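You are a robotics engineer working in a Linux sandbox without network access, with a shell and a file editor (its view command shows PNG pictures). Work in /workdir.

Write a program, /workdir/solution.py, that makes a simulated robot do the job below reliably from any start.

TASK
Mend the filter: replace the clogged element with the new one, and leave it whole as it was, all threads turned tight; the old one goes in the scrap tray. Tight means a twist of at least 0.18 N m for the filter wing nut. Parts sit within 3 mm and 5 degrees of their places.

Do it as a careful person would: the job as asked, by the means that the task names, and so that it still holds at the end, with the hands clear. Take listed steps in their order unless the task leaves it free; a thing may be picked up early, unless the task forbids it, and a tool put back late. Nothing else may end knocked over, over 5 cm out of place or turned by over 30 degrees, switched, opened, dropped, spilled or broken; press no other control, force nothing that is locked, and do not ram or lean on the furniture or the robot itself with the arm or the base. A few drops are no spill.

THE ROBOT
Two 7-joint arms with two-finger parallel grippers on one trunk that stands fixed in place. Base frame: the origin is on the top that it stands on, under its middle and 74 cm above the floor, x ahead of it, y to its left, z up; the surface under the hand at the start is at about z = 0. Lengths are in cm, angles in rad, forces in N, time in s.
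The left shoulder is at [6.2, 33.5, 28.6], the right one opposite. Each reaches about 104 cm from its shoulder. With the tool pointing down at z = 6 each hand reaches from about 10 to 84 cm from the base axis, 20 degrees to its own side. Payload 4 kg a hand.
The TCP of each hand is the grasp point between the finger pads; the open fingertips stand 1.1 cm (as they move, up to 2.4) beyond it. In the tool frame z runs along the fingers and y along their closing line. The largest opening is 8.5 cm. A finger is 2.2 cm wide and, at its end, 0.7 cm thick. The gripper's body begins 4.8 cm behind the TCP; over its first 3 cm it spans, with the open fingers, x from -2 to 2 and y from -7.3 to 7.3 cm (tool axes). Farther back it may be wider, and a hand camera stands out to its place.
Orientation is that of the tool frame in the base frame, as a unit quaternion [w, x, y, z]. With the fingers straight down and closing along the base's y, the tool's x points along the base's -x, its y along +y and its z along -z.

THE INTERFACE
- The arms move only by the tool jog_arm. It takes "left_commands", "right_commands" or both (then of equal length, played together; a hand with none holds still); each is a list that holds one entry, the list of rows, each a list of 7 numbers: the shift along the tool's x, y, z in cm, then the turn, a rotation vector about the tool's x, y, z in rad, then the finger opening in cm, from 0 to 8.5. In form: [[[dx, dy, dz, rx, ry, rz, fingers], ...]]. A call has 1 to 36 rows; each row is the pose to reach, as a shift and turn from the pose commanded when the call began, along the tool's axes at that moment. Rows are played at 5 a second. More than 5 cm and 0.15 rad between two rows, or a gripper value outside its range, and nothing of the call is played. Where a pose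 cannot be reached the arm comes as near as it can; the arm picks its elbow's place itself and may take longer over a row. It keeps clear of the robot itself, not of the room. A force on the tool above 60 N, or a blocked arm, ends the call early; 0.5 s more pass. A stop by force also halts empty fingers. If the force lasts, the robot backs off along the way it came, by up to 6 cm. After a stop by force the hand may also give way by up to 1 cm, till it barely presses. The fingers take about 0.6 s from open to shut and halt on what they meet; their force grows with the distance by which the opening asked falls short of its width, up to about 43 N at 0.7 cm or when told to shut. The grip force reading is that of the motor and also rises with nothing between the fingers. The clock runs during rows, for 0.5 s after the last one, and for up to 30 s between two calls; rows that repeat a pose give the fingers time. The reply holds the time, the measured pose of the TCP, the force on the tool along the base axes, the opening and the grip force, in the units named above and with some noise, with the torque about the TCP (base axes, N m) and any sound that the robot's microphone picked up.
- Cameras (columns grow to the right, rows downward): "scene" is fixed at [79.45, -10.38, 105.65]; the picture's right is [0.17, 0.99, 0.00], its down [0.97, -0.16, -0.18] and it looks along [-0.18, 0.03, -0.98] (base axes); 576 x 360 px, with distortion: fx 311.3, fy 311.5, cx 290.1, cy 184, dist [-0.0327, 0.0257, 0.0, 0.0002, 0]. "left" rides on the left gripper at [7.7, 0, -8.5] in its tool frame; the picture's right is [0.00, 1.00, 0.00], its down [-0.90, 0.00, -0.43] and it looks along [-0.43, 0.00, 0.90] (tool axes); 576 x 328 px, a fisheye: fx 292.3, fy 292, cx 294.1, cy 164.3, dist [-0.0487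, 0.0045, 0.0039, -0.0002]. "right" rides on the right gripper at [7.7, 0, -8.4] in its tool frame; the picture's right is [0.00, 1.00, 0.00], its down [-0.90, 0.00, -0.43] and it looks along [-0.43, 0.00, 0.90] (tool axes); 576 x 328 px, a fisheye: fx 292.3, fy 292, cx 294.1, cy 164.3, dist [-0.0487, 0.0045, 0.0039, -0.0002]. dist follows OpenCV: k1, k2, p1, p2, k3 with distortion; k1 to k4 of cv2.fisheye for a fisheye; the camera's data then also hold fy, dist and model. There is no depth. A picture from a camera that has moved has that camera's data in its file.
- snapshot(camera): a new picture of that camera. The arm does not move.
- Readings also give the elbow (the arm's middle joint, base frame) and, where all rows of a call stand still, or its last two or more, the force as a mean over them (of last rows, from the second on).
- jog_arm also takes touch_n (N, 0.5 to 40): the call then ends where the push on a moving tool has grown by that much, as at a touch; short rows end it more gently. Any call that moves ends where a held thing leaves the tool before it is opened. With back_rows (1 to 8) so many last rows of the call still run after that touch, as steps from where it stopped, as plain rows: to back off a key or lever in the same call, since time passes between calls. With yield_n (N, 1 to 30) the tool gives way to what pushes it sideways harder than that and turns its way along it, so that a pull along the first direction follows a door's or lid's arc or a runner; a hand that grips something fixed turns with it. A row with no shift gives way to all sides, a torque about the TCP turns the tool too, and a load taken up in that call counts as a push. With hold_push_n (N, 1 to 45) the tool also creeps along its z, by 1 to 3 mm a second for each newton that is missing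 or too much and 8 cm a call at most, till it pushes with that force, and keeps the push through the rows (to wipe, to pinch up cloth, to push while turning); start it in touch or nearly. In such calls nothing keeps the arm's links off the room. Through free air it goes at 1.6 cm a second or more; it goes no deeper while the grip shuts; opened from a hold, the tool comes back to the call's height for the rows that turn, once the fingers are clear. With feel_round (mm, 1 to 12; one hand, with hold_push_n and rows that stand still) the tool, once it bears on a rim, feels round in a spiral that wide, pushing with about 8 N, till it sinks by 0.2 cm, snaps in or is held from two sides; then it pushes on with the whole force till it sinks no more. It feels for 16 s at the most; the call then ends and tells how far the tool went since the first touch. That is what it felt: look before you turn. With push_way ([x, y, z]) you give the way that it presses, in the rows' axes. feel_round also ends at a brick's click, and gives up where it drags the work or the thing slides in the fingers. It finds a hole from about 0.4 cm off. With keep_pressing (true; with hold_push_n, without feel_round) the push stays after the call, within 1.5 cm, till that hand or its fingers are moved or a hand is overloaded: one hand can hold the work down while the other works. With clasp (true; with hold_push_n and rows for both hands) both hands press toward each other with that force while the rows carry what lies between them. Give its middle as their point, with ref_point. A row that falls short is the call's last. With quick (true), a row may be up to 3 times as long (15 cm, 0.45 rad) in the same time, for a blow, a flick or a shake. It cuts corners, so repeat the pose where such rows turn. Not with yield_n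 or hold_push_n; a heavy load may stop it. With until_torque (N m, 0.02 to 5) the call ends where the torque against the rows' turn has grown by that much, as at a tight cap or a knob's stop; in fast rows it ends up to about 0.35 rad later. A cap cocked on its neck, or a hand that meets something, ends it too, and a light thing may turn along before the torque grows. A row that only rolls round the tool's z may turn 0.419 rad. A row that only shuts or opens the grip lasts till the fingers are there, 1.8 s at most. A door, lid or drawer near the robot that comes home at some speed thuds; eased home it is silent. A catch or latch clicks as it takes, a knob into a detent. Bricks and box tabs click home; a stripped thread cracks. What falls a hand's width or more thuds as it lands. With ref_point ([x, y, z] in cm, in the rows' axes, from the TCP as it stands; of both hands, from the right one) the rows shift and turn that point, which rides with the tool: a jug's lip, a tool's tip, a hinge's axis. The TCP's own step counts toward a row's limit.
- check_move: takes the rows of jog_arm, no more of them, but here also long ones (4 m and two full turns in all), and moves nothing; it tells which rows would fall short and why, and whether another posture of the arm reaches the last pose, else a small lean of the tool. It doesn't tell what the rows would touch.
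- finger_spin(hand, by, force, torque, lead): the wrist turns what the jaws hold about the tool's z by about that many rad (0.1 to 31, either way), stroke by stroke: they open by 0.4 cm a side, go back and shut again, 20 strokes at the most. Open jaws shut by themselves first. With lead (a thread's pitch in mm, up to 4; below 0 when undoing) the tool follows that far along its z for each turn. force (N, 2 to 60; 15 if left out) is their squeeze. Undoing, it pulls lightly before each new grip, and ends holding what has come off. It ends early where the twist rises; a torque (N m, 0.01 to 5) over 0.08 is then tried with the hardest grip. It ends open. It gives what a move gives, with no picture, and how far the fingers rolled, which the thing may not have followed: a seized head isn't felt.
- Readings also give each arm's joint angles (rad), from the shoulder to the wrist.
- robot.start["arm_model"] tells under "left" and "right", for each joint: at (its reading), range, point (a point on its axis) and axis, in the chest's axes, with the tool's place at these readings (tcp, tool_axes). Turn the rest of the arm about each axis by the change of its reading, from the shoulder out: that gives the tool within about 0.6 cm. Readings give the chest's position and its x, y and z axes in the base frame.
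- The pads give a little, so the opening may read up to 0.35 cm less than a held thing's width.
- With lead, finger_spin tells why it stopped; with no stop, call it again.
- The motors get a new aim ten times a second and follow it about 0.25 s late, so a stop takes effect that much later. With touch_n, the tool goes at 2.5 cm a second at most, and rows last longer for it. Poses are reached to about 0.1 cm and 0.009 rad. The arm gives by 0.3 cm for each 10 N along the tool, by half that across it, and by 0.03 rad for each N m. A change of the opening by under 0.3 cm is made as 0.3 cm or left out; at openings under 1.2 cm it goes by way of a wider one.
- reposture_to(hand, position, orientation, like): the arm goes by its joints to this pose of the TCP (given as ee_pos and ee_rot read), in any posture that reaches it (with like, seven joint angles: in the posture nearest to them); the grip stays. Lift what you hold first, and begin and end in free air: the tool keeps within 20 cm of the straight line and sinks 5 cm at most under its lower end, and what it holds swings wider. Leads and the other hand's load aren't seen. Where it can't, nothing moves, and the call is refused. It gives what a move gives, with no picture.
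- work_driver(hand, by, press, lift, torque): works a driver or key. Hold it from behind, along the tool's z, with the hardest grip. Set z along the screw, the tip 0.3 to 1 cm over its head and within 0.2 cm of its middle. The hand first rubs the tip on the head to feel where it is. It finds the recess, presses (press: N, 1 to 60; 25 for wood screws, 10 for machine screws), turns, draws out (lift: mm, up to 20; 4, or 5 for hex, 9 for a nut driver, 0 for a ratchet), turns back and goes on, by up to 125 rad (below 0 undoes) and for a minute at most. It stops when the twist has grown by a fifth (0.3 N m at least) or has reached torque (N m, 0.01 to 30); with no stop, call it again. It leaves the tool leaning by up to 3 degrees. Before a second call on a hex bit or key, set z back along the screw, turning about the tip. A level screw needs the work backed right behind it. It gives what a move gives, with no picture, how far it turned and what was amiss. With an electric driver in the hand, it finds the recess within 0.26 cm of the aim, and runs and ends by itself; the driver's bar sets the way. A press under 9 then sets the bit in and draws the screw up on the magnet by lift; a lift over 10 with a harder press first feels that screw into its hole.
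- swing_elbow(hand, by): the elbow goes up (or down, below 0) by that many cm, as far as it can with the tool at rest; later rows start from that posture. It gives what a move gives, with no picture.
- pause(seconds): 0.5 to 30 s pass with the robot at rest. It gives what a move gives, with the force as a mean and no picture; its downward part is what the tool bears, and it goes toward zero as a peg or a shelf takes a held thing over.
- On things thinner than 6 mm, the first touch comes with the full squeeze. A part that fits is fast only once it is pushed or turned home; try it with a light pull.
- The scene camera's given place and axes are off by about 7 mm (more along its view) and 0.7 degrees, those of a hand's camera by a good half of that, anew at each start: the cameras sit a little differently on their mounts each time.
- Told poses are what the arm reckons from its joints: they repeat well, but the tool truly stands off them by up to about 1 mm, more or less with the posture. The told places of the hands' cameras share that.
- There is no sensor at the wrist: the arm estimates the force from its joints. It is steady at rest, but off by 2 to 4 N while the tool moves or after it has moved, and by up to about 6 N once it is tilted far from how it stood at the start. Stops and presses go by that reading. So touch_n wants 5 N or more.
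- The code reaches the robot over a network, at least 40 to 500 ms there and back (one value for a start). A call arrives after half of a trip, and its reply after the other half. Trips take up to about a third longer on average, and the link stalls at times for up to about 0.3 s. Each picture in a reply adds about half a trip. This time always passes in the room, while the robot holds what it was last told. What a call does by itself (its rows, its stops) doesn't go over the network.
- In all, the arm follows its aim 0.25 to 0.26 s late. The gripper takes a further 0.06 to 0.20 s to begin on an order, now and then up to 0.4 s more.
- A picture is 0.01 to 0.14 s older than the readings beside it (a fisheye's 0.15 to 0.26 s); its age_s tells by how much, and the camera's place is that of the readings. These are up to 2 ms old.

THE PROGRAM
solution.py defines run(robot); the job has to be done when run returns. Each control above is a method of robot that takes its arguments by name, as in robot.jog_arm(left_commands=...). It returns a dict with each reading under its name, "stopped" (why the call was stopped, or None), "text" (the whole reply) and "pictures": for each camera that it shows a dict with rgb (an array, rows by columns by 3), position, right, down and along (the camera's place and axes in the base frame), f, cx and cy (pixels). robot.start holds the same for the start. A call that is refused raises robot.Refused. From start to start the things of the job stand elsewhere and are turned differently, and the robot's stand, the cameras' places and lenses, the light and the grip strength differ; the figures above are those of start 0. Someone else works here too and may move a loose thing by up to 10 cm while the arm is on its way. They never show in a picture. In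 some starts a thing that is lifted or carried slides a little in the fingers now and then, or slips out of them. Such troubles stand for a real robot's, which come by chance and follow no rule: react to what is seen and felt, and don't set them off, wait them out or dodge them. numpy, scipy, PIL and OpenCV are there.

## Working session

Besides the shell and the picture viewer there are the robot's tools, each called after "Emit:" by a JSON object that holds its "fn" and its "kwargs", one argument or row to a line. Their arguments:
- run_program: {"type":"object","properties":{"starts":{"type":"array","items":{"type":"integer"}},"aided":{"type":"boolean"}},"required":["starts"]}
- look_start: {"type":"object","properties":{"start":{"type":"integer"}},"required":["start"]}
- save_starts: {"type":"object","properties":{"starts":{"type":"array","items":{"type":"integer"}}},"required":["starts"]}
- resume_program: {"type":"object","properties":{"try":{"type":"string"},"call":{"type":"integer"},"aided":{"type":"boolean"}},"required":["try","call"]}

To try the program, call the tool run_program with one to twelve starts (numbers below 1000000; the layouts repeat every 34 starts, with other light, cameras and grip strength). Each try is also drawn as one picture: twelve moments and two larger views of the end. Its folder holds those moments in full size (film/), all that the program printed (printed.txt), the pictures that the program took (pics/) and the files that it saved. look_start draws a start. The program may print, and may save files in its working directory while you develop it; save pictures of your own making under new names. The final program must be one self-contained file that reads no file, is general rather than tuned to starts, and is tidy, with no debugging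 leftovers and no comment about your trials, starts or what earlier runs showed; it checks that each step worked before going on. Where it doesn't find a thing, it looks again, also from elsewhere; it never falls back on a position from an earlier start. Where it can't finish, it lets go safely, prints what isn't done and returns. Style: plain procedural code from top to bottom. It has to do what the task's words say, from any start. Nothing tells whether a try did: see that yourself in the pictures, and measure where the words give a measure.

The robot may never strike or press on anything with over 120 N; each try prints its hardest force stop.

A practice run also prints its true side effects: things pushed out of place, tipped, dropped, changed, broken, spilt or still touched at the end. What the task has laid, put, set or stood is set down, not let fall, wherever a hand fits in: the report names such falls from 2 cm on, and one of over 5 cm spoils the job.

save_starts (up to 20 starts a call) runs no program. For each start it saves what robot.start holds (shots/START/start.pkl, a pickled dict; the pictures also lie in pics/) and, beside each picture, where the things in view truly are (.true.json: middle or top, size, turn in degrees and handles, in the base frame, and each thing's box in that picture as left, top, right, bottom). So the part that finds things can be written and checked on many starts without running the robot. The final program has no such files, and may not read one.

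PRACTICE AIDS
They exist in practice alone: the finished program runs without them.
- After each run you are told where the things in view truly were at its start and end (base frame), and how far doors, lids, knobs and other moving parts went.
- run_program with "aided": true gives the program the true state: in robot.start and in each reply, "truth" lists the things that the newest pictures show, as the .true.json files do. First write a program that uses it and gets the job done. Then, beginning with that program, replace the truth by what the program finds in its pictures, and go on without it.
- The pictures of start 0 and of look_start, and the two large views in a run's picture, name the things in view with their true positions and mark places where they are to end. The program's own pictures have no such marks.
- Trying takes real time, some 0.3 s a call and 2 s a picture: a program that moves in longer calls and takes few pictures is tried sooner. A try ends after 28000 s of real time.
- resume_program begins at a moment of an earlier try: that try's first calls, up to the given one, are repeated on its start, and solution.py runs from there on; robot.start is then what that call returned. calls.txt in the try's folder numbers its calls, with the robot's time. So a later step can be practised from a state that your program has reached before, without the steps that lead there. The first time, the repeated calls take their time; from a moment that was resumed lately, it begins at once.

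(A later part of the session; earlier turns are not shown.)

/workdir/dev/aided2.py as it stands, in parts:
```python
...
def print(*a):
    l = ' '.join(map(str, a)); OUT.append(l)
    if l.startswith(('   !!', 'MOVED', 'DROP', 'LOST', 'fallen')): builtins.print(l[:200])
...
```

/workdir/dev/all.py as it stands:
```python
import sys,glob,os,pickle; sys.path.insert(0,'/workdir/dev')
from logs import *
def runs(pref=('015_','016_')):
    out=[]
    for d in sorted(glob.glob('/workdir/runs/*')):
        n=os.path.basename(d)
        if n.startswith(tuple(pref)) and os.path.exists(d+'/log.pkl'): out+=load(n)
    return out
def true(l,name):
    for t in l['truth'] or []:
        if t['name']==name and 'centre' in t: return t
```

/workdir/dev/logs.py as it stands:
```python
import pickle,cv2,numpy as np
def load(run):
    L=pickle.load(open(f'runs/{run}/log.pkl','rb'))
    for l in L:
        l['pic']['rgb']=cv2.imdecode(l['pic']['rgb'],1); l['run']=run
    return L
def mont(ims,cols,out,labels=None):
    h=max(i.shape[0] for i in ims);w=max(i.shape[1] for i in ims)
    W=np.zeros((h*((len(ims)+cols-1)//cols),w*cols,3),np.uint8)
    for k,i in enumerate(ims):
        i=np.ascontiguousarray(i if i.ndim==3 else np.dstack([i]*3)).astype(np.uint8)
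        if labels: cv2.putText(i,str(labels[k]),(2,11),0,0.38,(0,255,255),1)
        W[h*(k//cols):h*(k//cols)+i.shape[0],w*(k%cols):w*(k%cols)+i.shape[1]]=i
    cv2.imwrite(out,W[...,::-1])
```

View /workdir/dev/a.png

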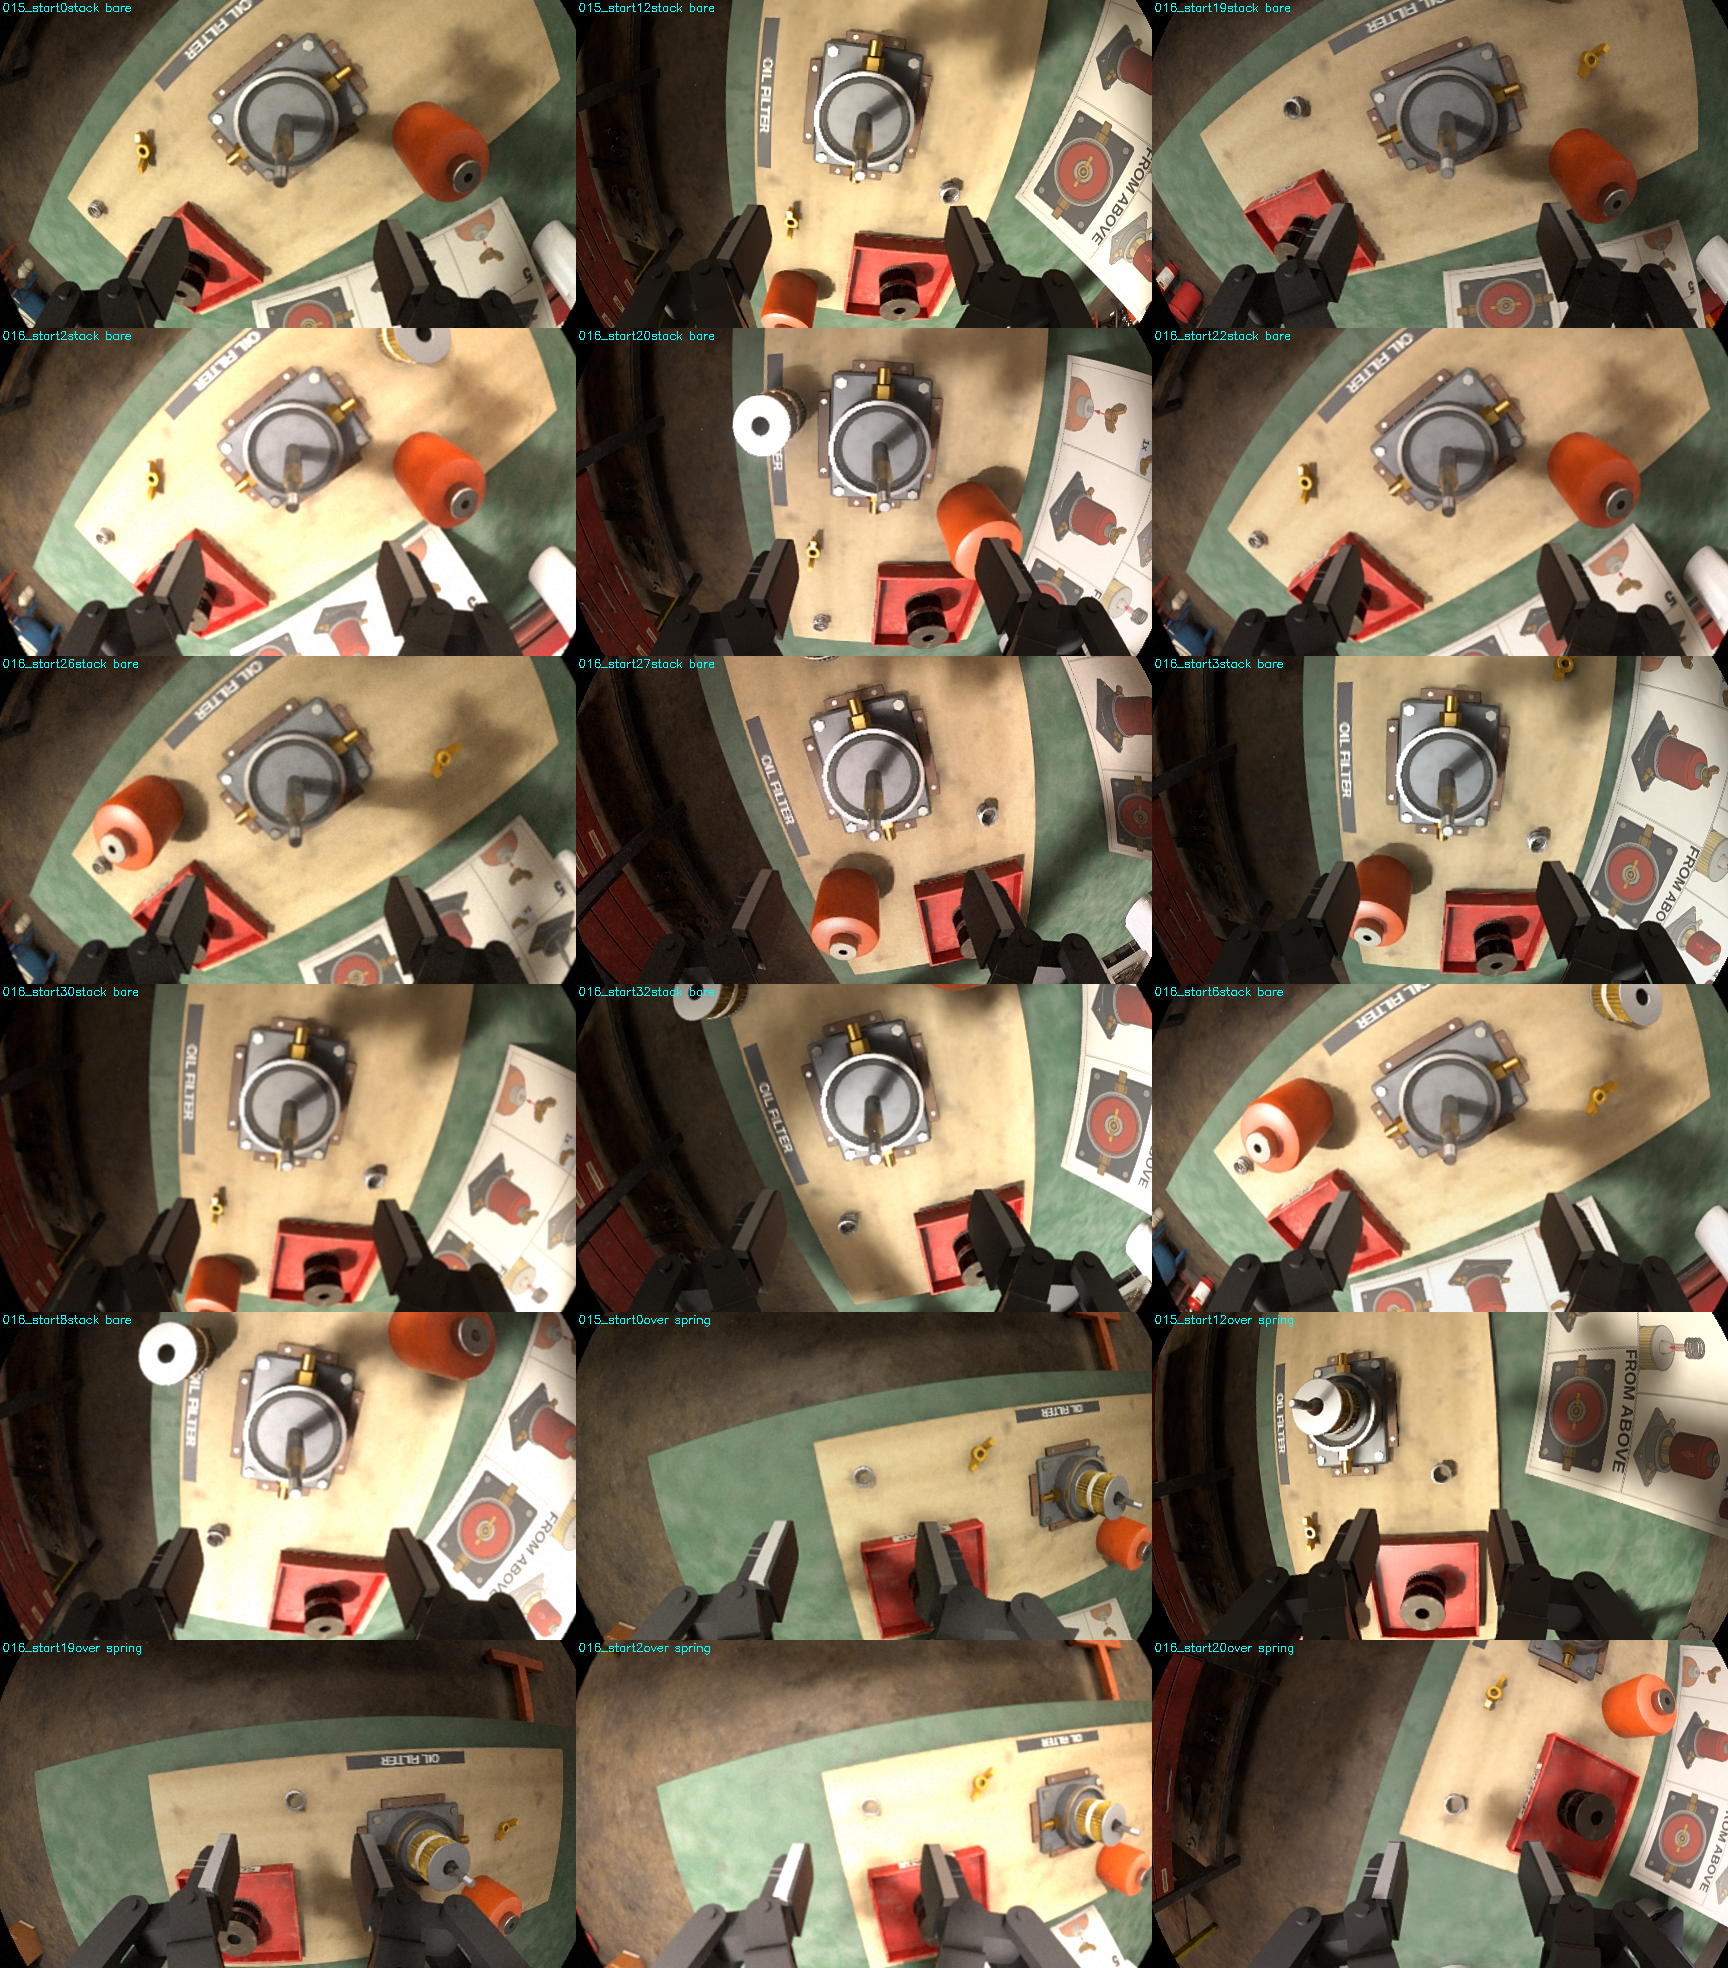

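```bash
cd /workdir; cat > dev/cam.py <<'E'
import numpy as np, cv2
from scipy.spatial.transform import Rotation as Rot
def camera_frame(pic, fix=None):
    R = np.array([pic['right'], pic['down'], pic['along']], float).T
    fix = pic.get('fix', np.zeros(6)) if fix is None else fix
    return np.array(pic['position']) + R @ fix[:3], R @ Rot.from_rotvec(fix[3:]).as_matrix()
def project(pic, P, fix=None):
    c, R = camera_frame(pic, fix)
    v = (np.asarray(P, float) - c) @ R
    k = pic['dist']; r = np.hypot(v[..., 0], v[..., 1]) + 1e-9
    if pic['model'] == 'fisheye':
        t = np.minimum(np.arctan2(r, v[..., 2]), 1.5)
        s = t * (1 + k[0] * t**2 + k[1] * t**4 + k[2] * t**6 + k[3] * t**8) / r
    else:
        t = np.minimum(r / np.maximum(v[..., 2], 1e-3), 2)
        s = t * (1 + k[0] * t**2 + k[1] * t**4 + k[4] * t**6) / r
    return v[..., :2] * s[..., None] * [pic['f'], pic['fy']] + [pic['cx'], pic['cy']]
def plane(centre, z, half, res):
    a = np.arange(-half, half + res / 2, res)
    X, Y = np.meshgrid(centre[0] + a, centre[1] + a, indexing='ij')
    return np.dstack([X, Y, np.full_like(X, z)])
def sample(pic, img, P, fix=None):
    u = project(pic, P, fix).astype(np.float32)
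    return cv2.remap(img, u[..., 0], u[..., 1], cv2.INTER_LINEAR)
E
cat > /tmp/v.py <<'E'
import sys; sys.path.insert(0,'dev')
from all import *
from cam import *
L=runs()
ims=[];lab=[]
for run in ['015_start0','016_start2','016_start20','016_start8','016_start27']:
  for l in L:
    if l['run']==run and l['tag'] in('calib',):
        c=true(l,'filter canister')['centre']
        ims.append(sample(l['pic'],l['pic']['rgb'],plane(c,15.5,4.2,0.03))); lab.append(run)
mont(ims,6,'dev/a.png',lab)
E
python /tmp/v.py
```

```text
(no output)
```

View /workdir/dev/a.png

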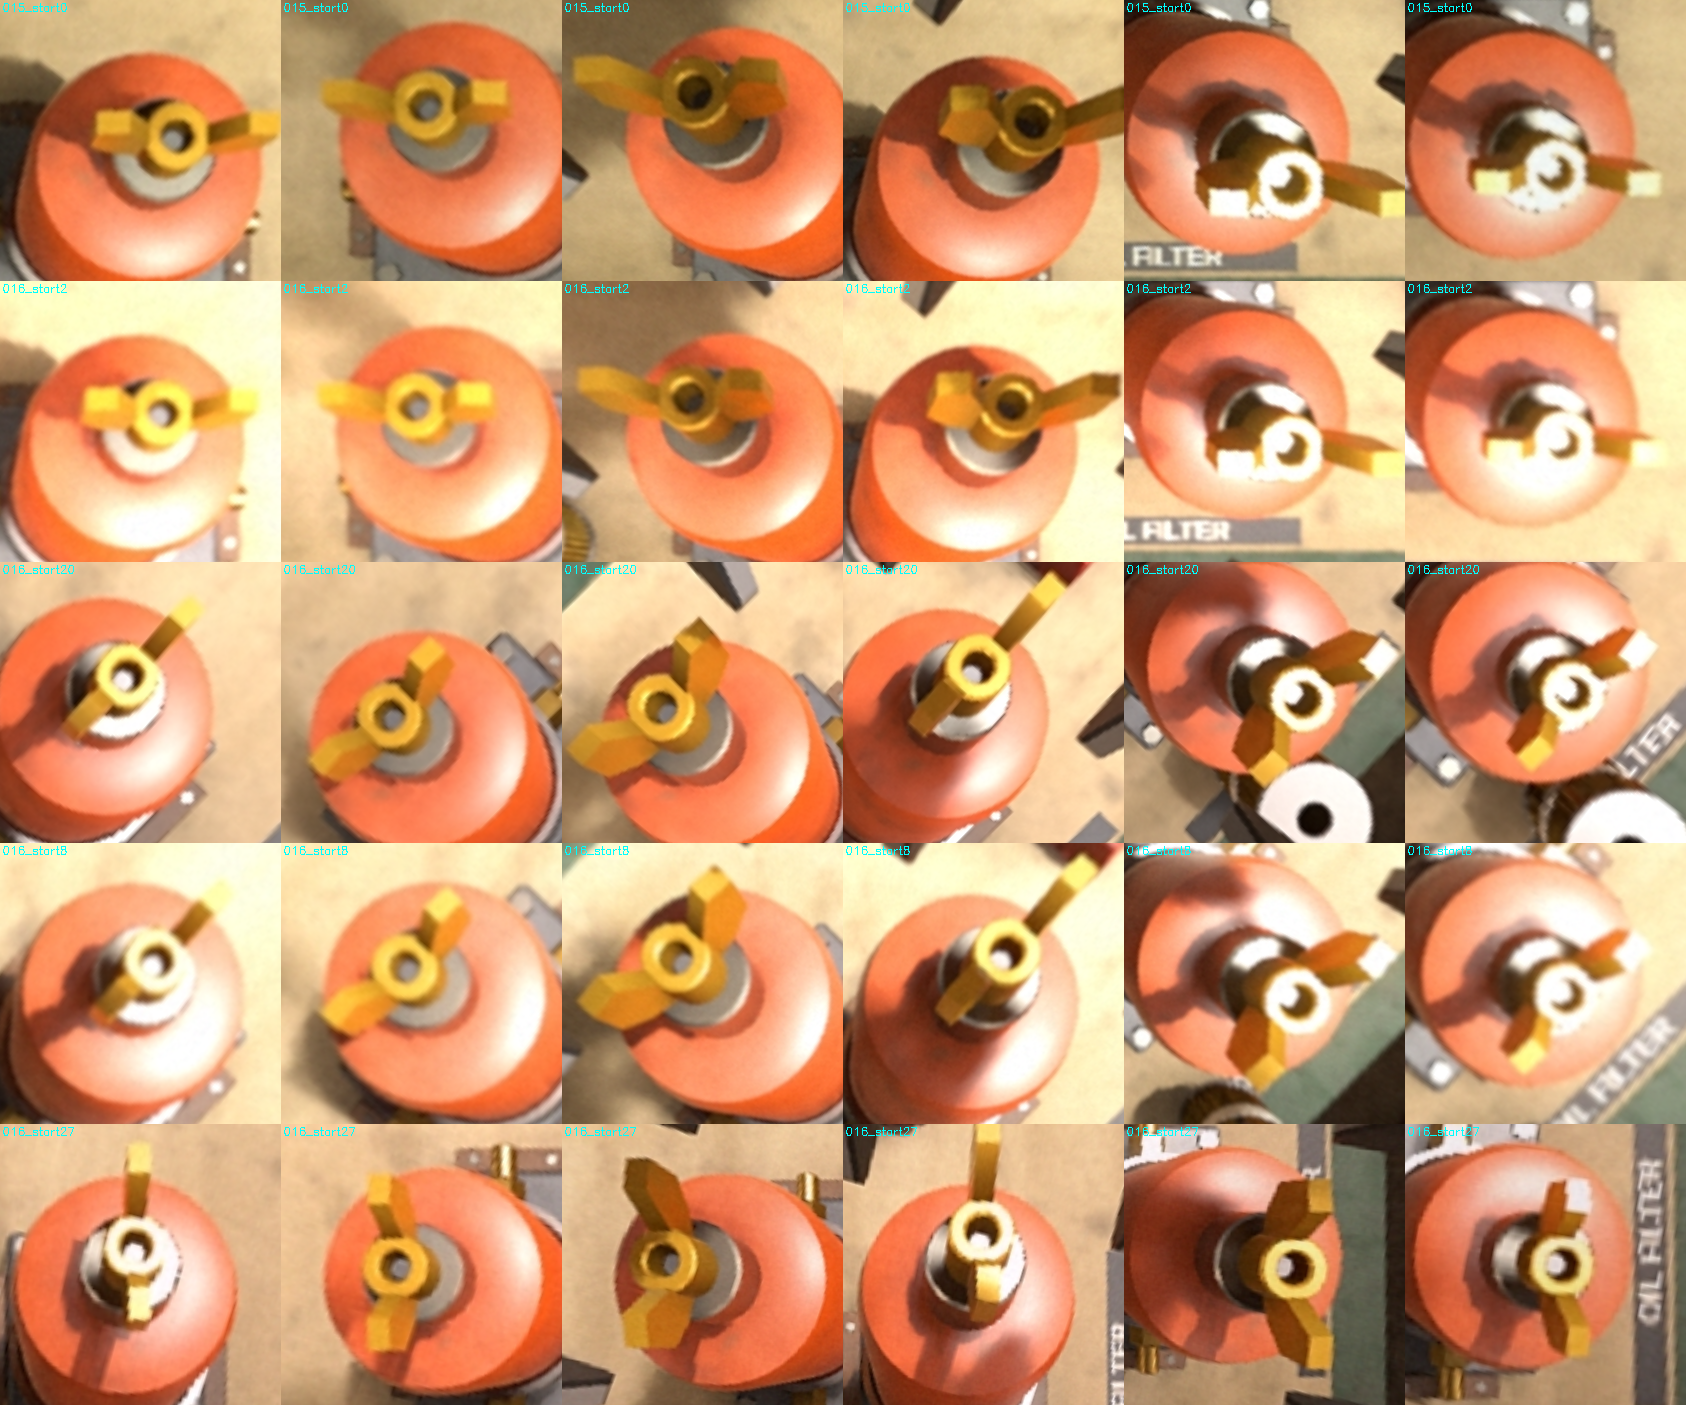

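```bash
cd /workdir; cat dev/slides.py; python dev/slides.py runs/016_ | head -60; cat > /tmp/v.py <<'E'
import sys; sys.path.insert(0,'dev')
from all import *
from cam import *
L=runs()
ims=[];lab=[]
for run in ['015_start0','016_start2','016_start27']:
  R=[l for l in L if l['run']==run]
  for p in ('nut','canister','spring','new'):
    for t in ('near ','around ','carried '):
        s=[l for l in R if l['tag']==t+p]
        if s: ims.append(s[-1]['pic']['rgb'][60:328,154:434]); lab.append(run[4:]+' '+t+p)
mont(ims,6,'dev/a.png',lab)
E
python /tmp/v.py
```

```text
import sys,re,glob,numpy as np
for f in sorted(glob.glob(sys.argv[1]+'*/out.txt')):
    print('==',f); ref=None
    for l in open(f):
        m=re.match(r'(picked|lifted|carried|dropped|down \S+|released) (\w+) t (\S+) tcp \[(.*?)\] gap (\S+) rel \[(.*?)\] true \[(.*?)\] (\S+) tilt (\S+)',l)
        if not m: continue
        rel=np.array(m[6].split(),float); tilt=float(m[9])
        if m[1]=='picked' or (m[2]=='nut' and m[1]=='lifted' and float(m[3])<260): ref=rel
        if m[1]=='released':
            if tilt>2: print('  ',l.strip()[:150])
        elif ref is not None and (np.abs(rel-ref).max()>0.25 or tilt>2): print('  ',l.strip()[:150],'ref',ref)
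== runs/016_start19/out.txt
   carried canister t 394.4 tcp [56.5  13.08 28.5 ] gap 2.75 rel [ 0.  -0.   6.5] true [56.5, 13.1, 22.0] 91.0 tilt 0 ref [-0.   0.   6.2]
   down 0.45 canister t 406.4 tcp [56.53 12.99 17.05] gap 2.75 rel [-0.   0.   6.6] true [56.5, 13.0, 10.5] 91.0 tilt 0 ref [-0.   0.   6.2]
   carried nut t 426.8 tcp [59.75 -7.43 15.4 ] gap 0.0 rel [ 0.   0.1 12.7] true [59.7, -7.5, 2.7] 123.0 tilt 0 ref [-0.   0.   1.4]
   dropped nut t 429.9 tcp [59.74 -7.44 15.37] gap 0.0 rel [ 0.   0.1 12.7] true [59.7, -7.5, 2.7] 123.0 tilt 0 ref [-0.   0.   1.4]
== runs/016_start2/out.txt
== runs/016_start20/out.txt
   carried nut t 360.0 tcp [43.48 10.89 20.53] gap 0.0 rel [ 2.   2.  18.1] true [42.2, 8.4, 2.4] 153.0 tilt 90 ref [-0.  -0.   1.4]
   dropped nut t 362.8 tcp [43.48 10.89 20.52] gap 0.0 rel [ 2.1  1.9 18.1] true [42.2, 8.4, 2.4] 153.0 tilt 90 ref [-0.  -0.   1.4]
== runs/016_start22/out.txt
== runs/016_start26/out.txt
== runs/016_start27/out.txt
   carried nut t 365.0 tcp [63.99 10.41 10.52] gap 0.0 rel [-0.   0.1  7.8] true [63.9, 10.4, 2.7] 124.0 tilt 0 ref [-0.   0.   1.4]
   dropped nut t 367.9 tcp [63.97 10.44 10.56] gap 0.0 rel [0.  0.1 7.9] true [63.9, 10.4, 2.7] 124.0 tilt 0 ref [-0.   0.   1.4]
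== runs/016_start3/out.txt
   carried new t 369.5 tcp [44.89 -0.4  23.53] gap 5.11 rel [-0.1  0.1  3.5] true [44.8, -0.4, 20.0] -113.0 tilt 0 ref [ 0.  -0.   3.2]
   down 0.34 new t 382.1 tcp [44.87 -0.39 12.14] gap 5.11 rel [-0.   0.   3.5] true [44.8, -0.4, 8.6] -113.0 tilt 0 ref [ 0.  -0.   3.2]
   carried canister t 431.8 tcp [39.23 15.07 27.25] gap 0.0 rel [ 0.1  0.7 20.8] true [39.0, 14.4, 6.5] 146.0 tilt 0 ref [-0.   0.   6.1]
   dropped canister t 435.1 tcp [39.24 15.07 27.25] gap 0.0 rel [ 0.1  0.7 20.8] true [39.0, 14.4, 6.5] 146.0 tilt 0 ref [-0.   0.   6.1]
== runs/016_start30/out.txt
== runs/016_start32/out.txt
   carried canister t 361.3 tcp [52.02 21.51 28.34] gap 2.75 rel [1.1 0.  6. ] true [53.1, 21.2, 22.3] -171.0 tilt 18 ref [-0.2 -0.1  6.2]
   down 8.87 canister t 368.1 tcp [52.03 21.48 25.47] gap 2.75 rel [ 1.1 -0.   6.1] true [53.1, 21.2, 19.4] -171.0 tilt 17 ref [-0.2 -0.1  6.2]
   released canister t 371.5 tcp [51.98 21.47 30.42] gap 6.05 rel [ 1.5  0.1 17.8] true [53.4, 21.0, 12.6] -170.0 tilt 24
== runs/016_start4/out.txt
   carried old t 256.5 tcp [56.99 26.56 19.6 ] gap 0.0 rel [ 0.   0.2 11. ] true [57.0, 26.4, 8.6] 170.0 tilt 0 ref [-0.1 -0.   3.2]
   dropped old t 259.6 tcp [57.03 26.56 19.6 ] gap 0.0 rel [-0.   0.2 11. ] true [57.0, 26.4, 8.6] 170.0 tilt 0 ref [-0.1 -0.   3.2]
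== runs/016_start6/out.txt
== runs/016_start8/out.txt
```

View /workdir/dev/a.png

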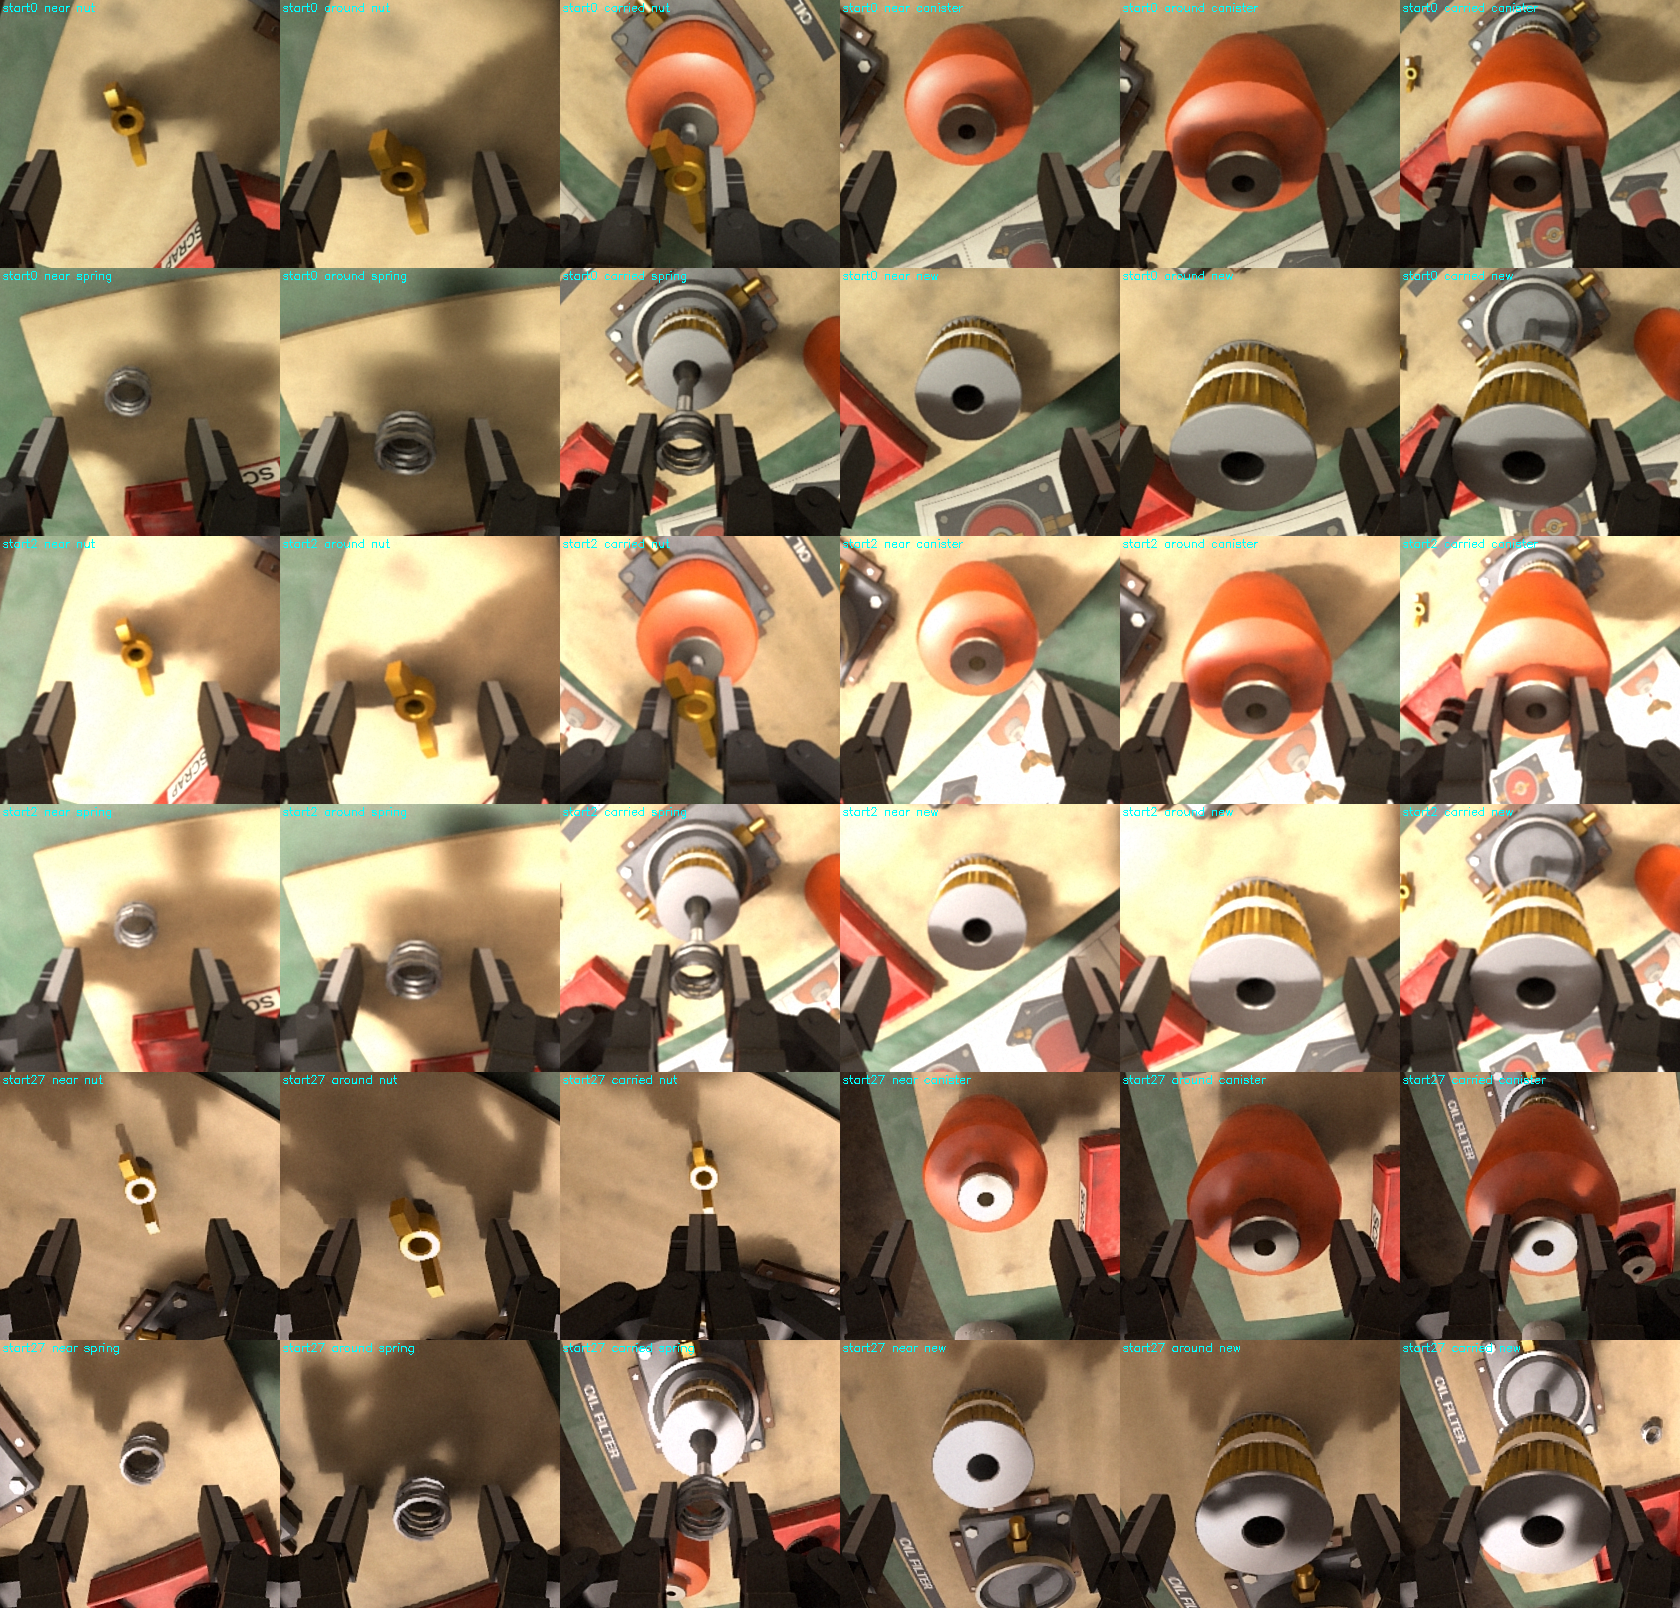

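```bash
cd /workdir; python -c "import matplotlib; print(matplotlib.__version__)"; cat > /tmp/v.py <<'E'
import sys; sys.path.insert(0,'dev')
from all import *
from cam import *
L=runs()
ims=[];lab=[]
sel=[l for l in L if l['tag']=='over spring']
for l in [sel[i] for i in (0,1,3,4,9,11)]:
    im=cv2.GaussianBlur(l['pic']['rgb'].astype(np.float32),(0,0),0.7)+4
    R,G,B=im.transpose(2,0,1)
    ims+= [l['pic']['rgb'], cv2.applyColorMap(np.clip((B/R)/1.2*255,0,255).astype(np.uint8),cv2.COLORMAP_TURBO)[...,::-1], cv2.applyColorMap(np.clip((G/R)/1.2*255,0,255).astype(np.uint8),cv2.COLORMAP_TURBO)[...,::-1]]
    lab+=[l['run'],'B/R','G/R']
mont(ims,3,'dev/a.png',lab)
E
python /tmp/v.py
```

```text
Traceback (most recent call last):
  File "<string>", line 1, in <module>
    import matplotlib; print(matplotlib.__version__)
    ^^^^^^^^^^^^^^^^^
ModuleNotFoundError: No module named 'matplotlib'
```

View /workdir/dev/a.png

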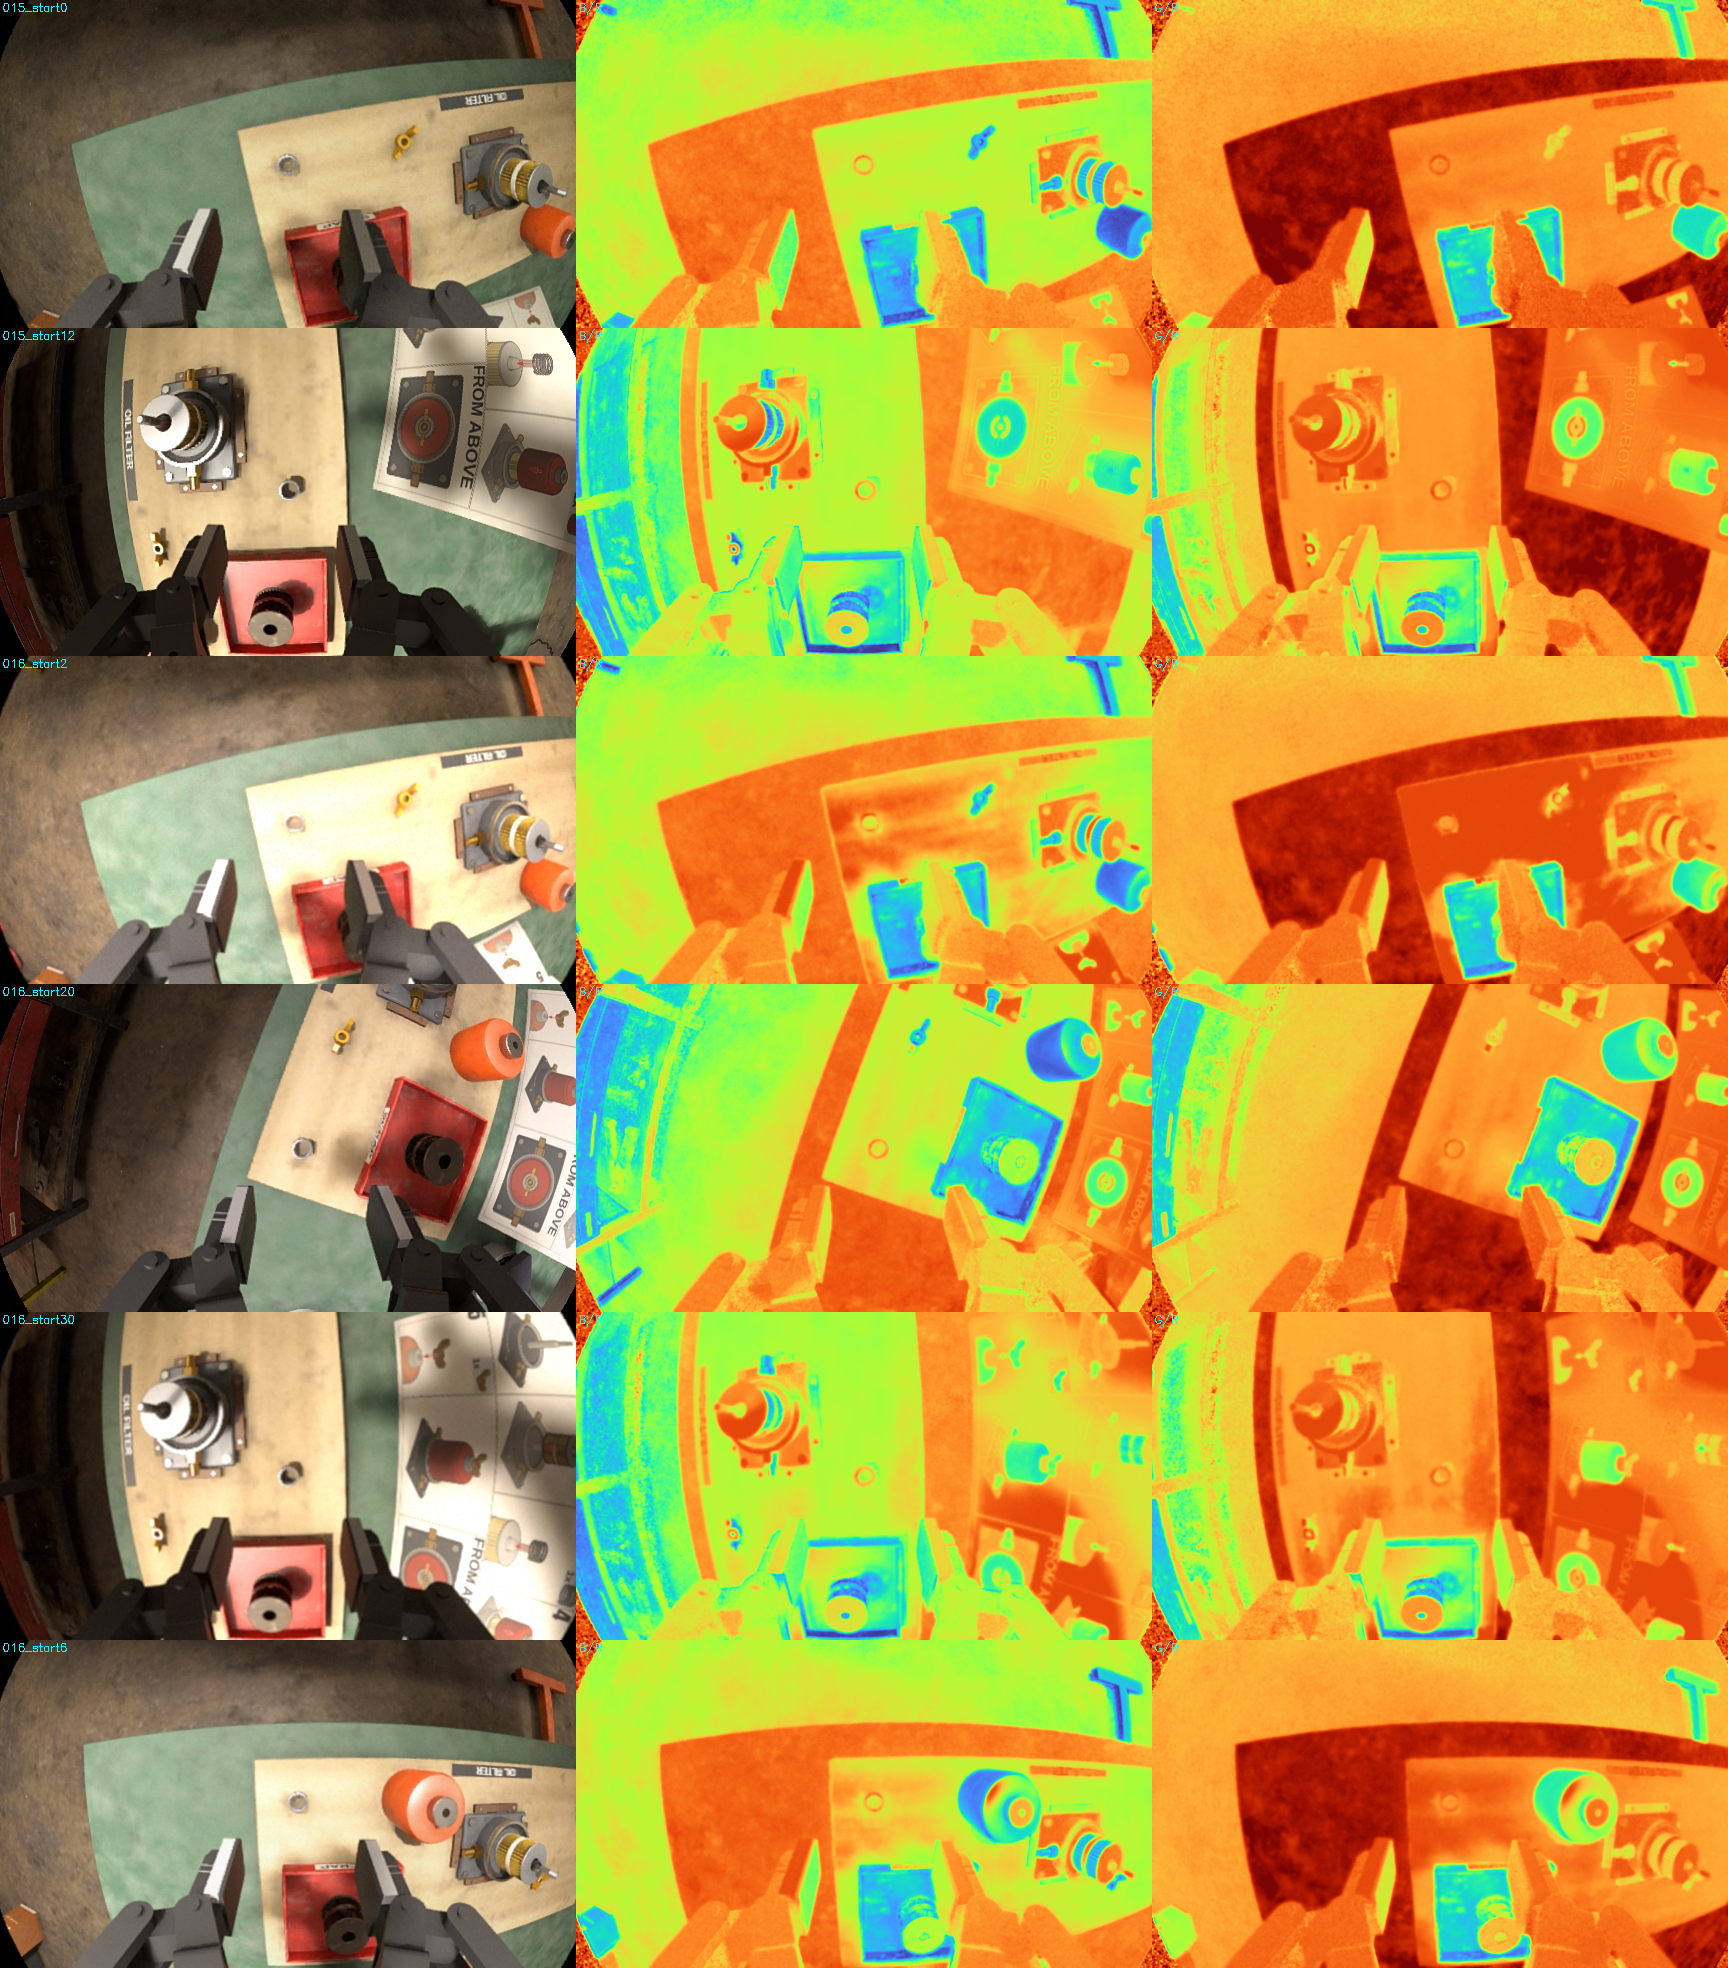

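```bash
cd /workdir; python - <<'E'
import pickle,numpy as np
s=pickle.load(open('shots/32/start.pkl','rb'))
print(s.keys())
for h in ('left','right'):
    m=s['arm_model'][h]
    print(h, m)
for i in (0,1,4,19,27,32):
    s=pickle.load(open(f'shots/{i}/start.pkl','rb')); print(i,s['left_ee_pos'],s['left_joint angles'],s['left_elbow'],s['right_ee_pos'],s['right_joint angles'],s['right_elbow'])
E
ls runs/016_start32; grep -n '!!' runs/016_start32/out.txt | cut -c1-420; head -5 runs/016_start32/calls.txt | cut -c1-300; cat runs/016_start*/out.txt | grep '!!' | cut -c1-200 | awk '{$2="";print}' | sort | uniq -c | sort -rn | head -20
```

```text
dict_keys(['stopped', 'text', 'clock', 'left_ee_pos', 'left_ee_rot', 'left_wrist_force', 'left_torque', 'left_finger_gap', 'left_finger_force', 'left_joint angles', 'left_elbow', 'right_ee_pos', 'right_ee_rot', 'right_wrist_force', 'right_torque', 'right_finger_gap', 'right_finger_force', 'right_joint angles', 'right_elbow', 'chest position', 'chest axes', 'pictures', 'arm_model'])
left {'at': [1.73608, -0.49532, 1.25943, 1.53606, 0.47944, 1.74707, 2.71695], 'range': [[-3.05433, 3.05433], [-2.19911, 2.19911], [-3.05433, 3.05433], [0.03491, 2.53073], [-3.05433, 3.05433], [-2.04204, 2.04204], [-3.05433, 3.05433]], 'point': [[6.0, 33.0, -12.83], [6.53, 32.91, 0.0], [8.81, 42.67, 18.51], [10.17, 52.04, 37.31], [28.58, 43.09, 41.27], [38.07, 38.77, 43.13], [38.09, 38.77, 26.39]], 'axis': [[0.0, 0.0, -1.0], [0.9864, -0.1646, 0.0], [0.0782, 0.4689, 0.8798], [0.44, 0.7756, -0.4525], [0.8968, -0.406, 0.1761], [0.4122, 0.9111, 0.0017], [0.0014, 0.0012, -1.0]], 'slides': [False, False, False, False, False, False, False], 'tcp': [38.11, 38.79, 12.18], 'tool_axes': [[-1.0, 0.0002, -0.0014], [0.0002, 1.0, 0.0012], [0.0014, 0.0012, -1.0]]}
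right {'at': [0.90548, 0.42795, 0.06615, 1.31214, -0.02775, 1.40202, 2.30104], 'range': [[-3.05433, 3.05433], [-2.19911, 2.19911], [-3.05433, 3.05433], [0.03491, 2.53073], [-3.05433, 3.05433], [-2.04204, 2.04204], [-3.05433, 3.05433]], 'point': [[6.0, -33.0, -12.83], [6.42, -33.33, 0.0], [12.31, -26.86, 19.14], [17.23, -19.56, 38.27], [30.45, -3.83, 34.76], [37.41, 3.96, 32.98], [37.4, 3.98, 16.24]], 'axis': [[0.0, 0.0, 1.0], [-0.7868, 0.6173, 0.0], [-0.2562, -0.3265, -0.9098], [-0.748, 0.6632, -0.0274], [-0.6575, -0.7346, 0.1676], [-0.7451, 0.6669, 0.0], [-0.0003, -0.0003, 1.0]], 'slides': [False, False, False, False, False, False, False], 'tcp': [37.4, 3.98, 2.03], 'tool_axes': [[-1.0, -0.0002, -0.0003], [-0.0002, 1.0, 0.0003], [0.0003, 0.0003, -1.0]]}
0 [36.37, 9.72, 37.62] [0.372, 0.183, -0.347, 1.445, 0.063, 1.525, 2.424] [13.11, 30.82, 70.0] [31.43, -20.71, 39.42] [1.454, -0.157, 0.848, 1.672, 0.12, 1.576, 2.531] [6.0, -39.2, 70.2]
1 [37.7, 48.16, 38.68] [0.016, 0.084, 0.52, 1.524, -0.042, 1.545, -2.635] [9.9, 33.6, 70.5] [37.53, -2.62, 34.07] [0.749, 0.304, -0.023, 1.384, 0.007, 1.452, 2.37] [15.6, -24.8, 68.69]
4 [38.82, 49.23, 35.01] [0.012, 0.133, 0.557, 1.593, -0.07, 1.436, -2.592] [11.91, 33.59, 70.19] [37.55, -2.16, 35.8] [0.759, 0.307, -0.017, 1.325, 0.005, 1.506, 2.367] [15.61, -24.6, 68.68]
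19 [46.0, 42.61, 34.09] [0.07, 0.243, 0.405, 1.484, -0.096, 1.433, -2.803] [16.39, 32.89, 69.4] [36.81, -7.77, 39.76] [0.651, 0.202, -0.04, 1.34, 0.009, 1.599, 2.45] [13.0, -28.31, 69.81]
27 [40.44, 47.98, 38.4] [0.136, 0.154, 0.667, 1.471, -0.094, 1.546, -2.615] [12.91, 32.7, 70.1] [45.95, -0.8, 37.92] [0.623, 0.503, -0.108, 0.963, 0.052, 1.679, 2.431] [22.7, -21.68, 65.5]
32 [38.14, 38.78, 40.76] [1.737, -0.496, 1.26, 1.536, 0.48, 1.747, 2.717] [10.21, 51.99, 65.9] [37.41, 3.98, 30.6] [0.906, 0.428, 0.066, 1.312, -0.028, 1.401, 2.3] [17.2, -19.6, 66.81]
calls.txt
film
film.png
log.pkl
out.txt
pics
printed.txt
solution.py
11:   !! 213.5 ['left hand out of reach, approached as far as the arm can: row 8 (row 8: joint 1 at its end (1 is at the shoulder); short by 0.7 cm and 0.0 rad)']
15:   !! 228.9 ['left hand out of reach, approached as far as the arm can: row 2 (row 2: joint 1 at its end (1 is at the shoulder); short by 0.7 cm and 0.0 rad)']
37:   !! 351.1 ['left hand out of reach, approached as far as the arm can: row 3 (row 3: joint 1 at its end (1 is at the shoulder); short by 0.4 cm and 0.035 rad)']
39:   !! 358.2 ['left hand out of reach, approached as far as the arm can: row 6 (row 6: joint 1 at its end (1 is at the shoulder); short by 0.7 cm and 0.0 rad)']
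1 1.2 s jog_arm
2 4.7 s jog_arm
3 8.2 s jog_arm
4 11.1 s jog_arm
5 14.0 s jog_arm
      1 !!  ['stopped in row 8 (left hand): the held thing left the tool; the commanded pose is now the measured one']
      1 !!  ['stopped in row 6 (left hand): the held thing left the tool; the commanded pose is now the measured one']
      1 !!  ['stopped in row 5 (left hand): the held thing left the tool; the commanded pose is now the measured one']
      1 !!  ['left hand out of reach, approached as far as the arm can: row 8 (row 8: joint 1 at its end (1 is at the shoulder); short by 0.7 cm and 0.0 rad)']
      1 !!  ['left hand out of reach, approached as far as the arm can: row 6 (row 6: joint 1 at its end (1 is at the shoulder); short by 0.7 cm and 0.0 rad)']
      1 !!  ['left hand out of reach, approached as far as the arm can: row 4 (row 4: joint 4, 6 at its end (1 is at the shoulder); short by 1.0 cm and 0.017 rad)']undo nut t 33.5 tcp [51.47 -2. 18.
      1 !!  ['left hand out of reach, approached as far as the arm can: row 4 (row 4: joint 4, 6 at its end (1 is at the shoulder); short by 0.8 cm and 0.0 rad)']undo nut t 36.6 tcp [48.44 -3.89 18.1
      1 !!  ['left hand out of reach, approached as far as the arm can: row 3 (row 3: joint 1 at its end (1 is at the shoulder); short by 0.4 cm and 0.035 rad)']
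      1 !!  ['left hand out of reach, approached as far as the arm can: row 2 (row 2: joint 1 at its end (1 is at the shoulder); short by 0.7 cm and 0.0 rad)']
      1 !!  ['heard: thud', 'stopped in row 12 (left hand): the held thing left the tool; the commanded pose is now the measured one']
      1 !!  ['heard: thud', 'stopped in row 11 (left hand): the held thing left the tool; the commanded pose is now the measured one']
```

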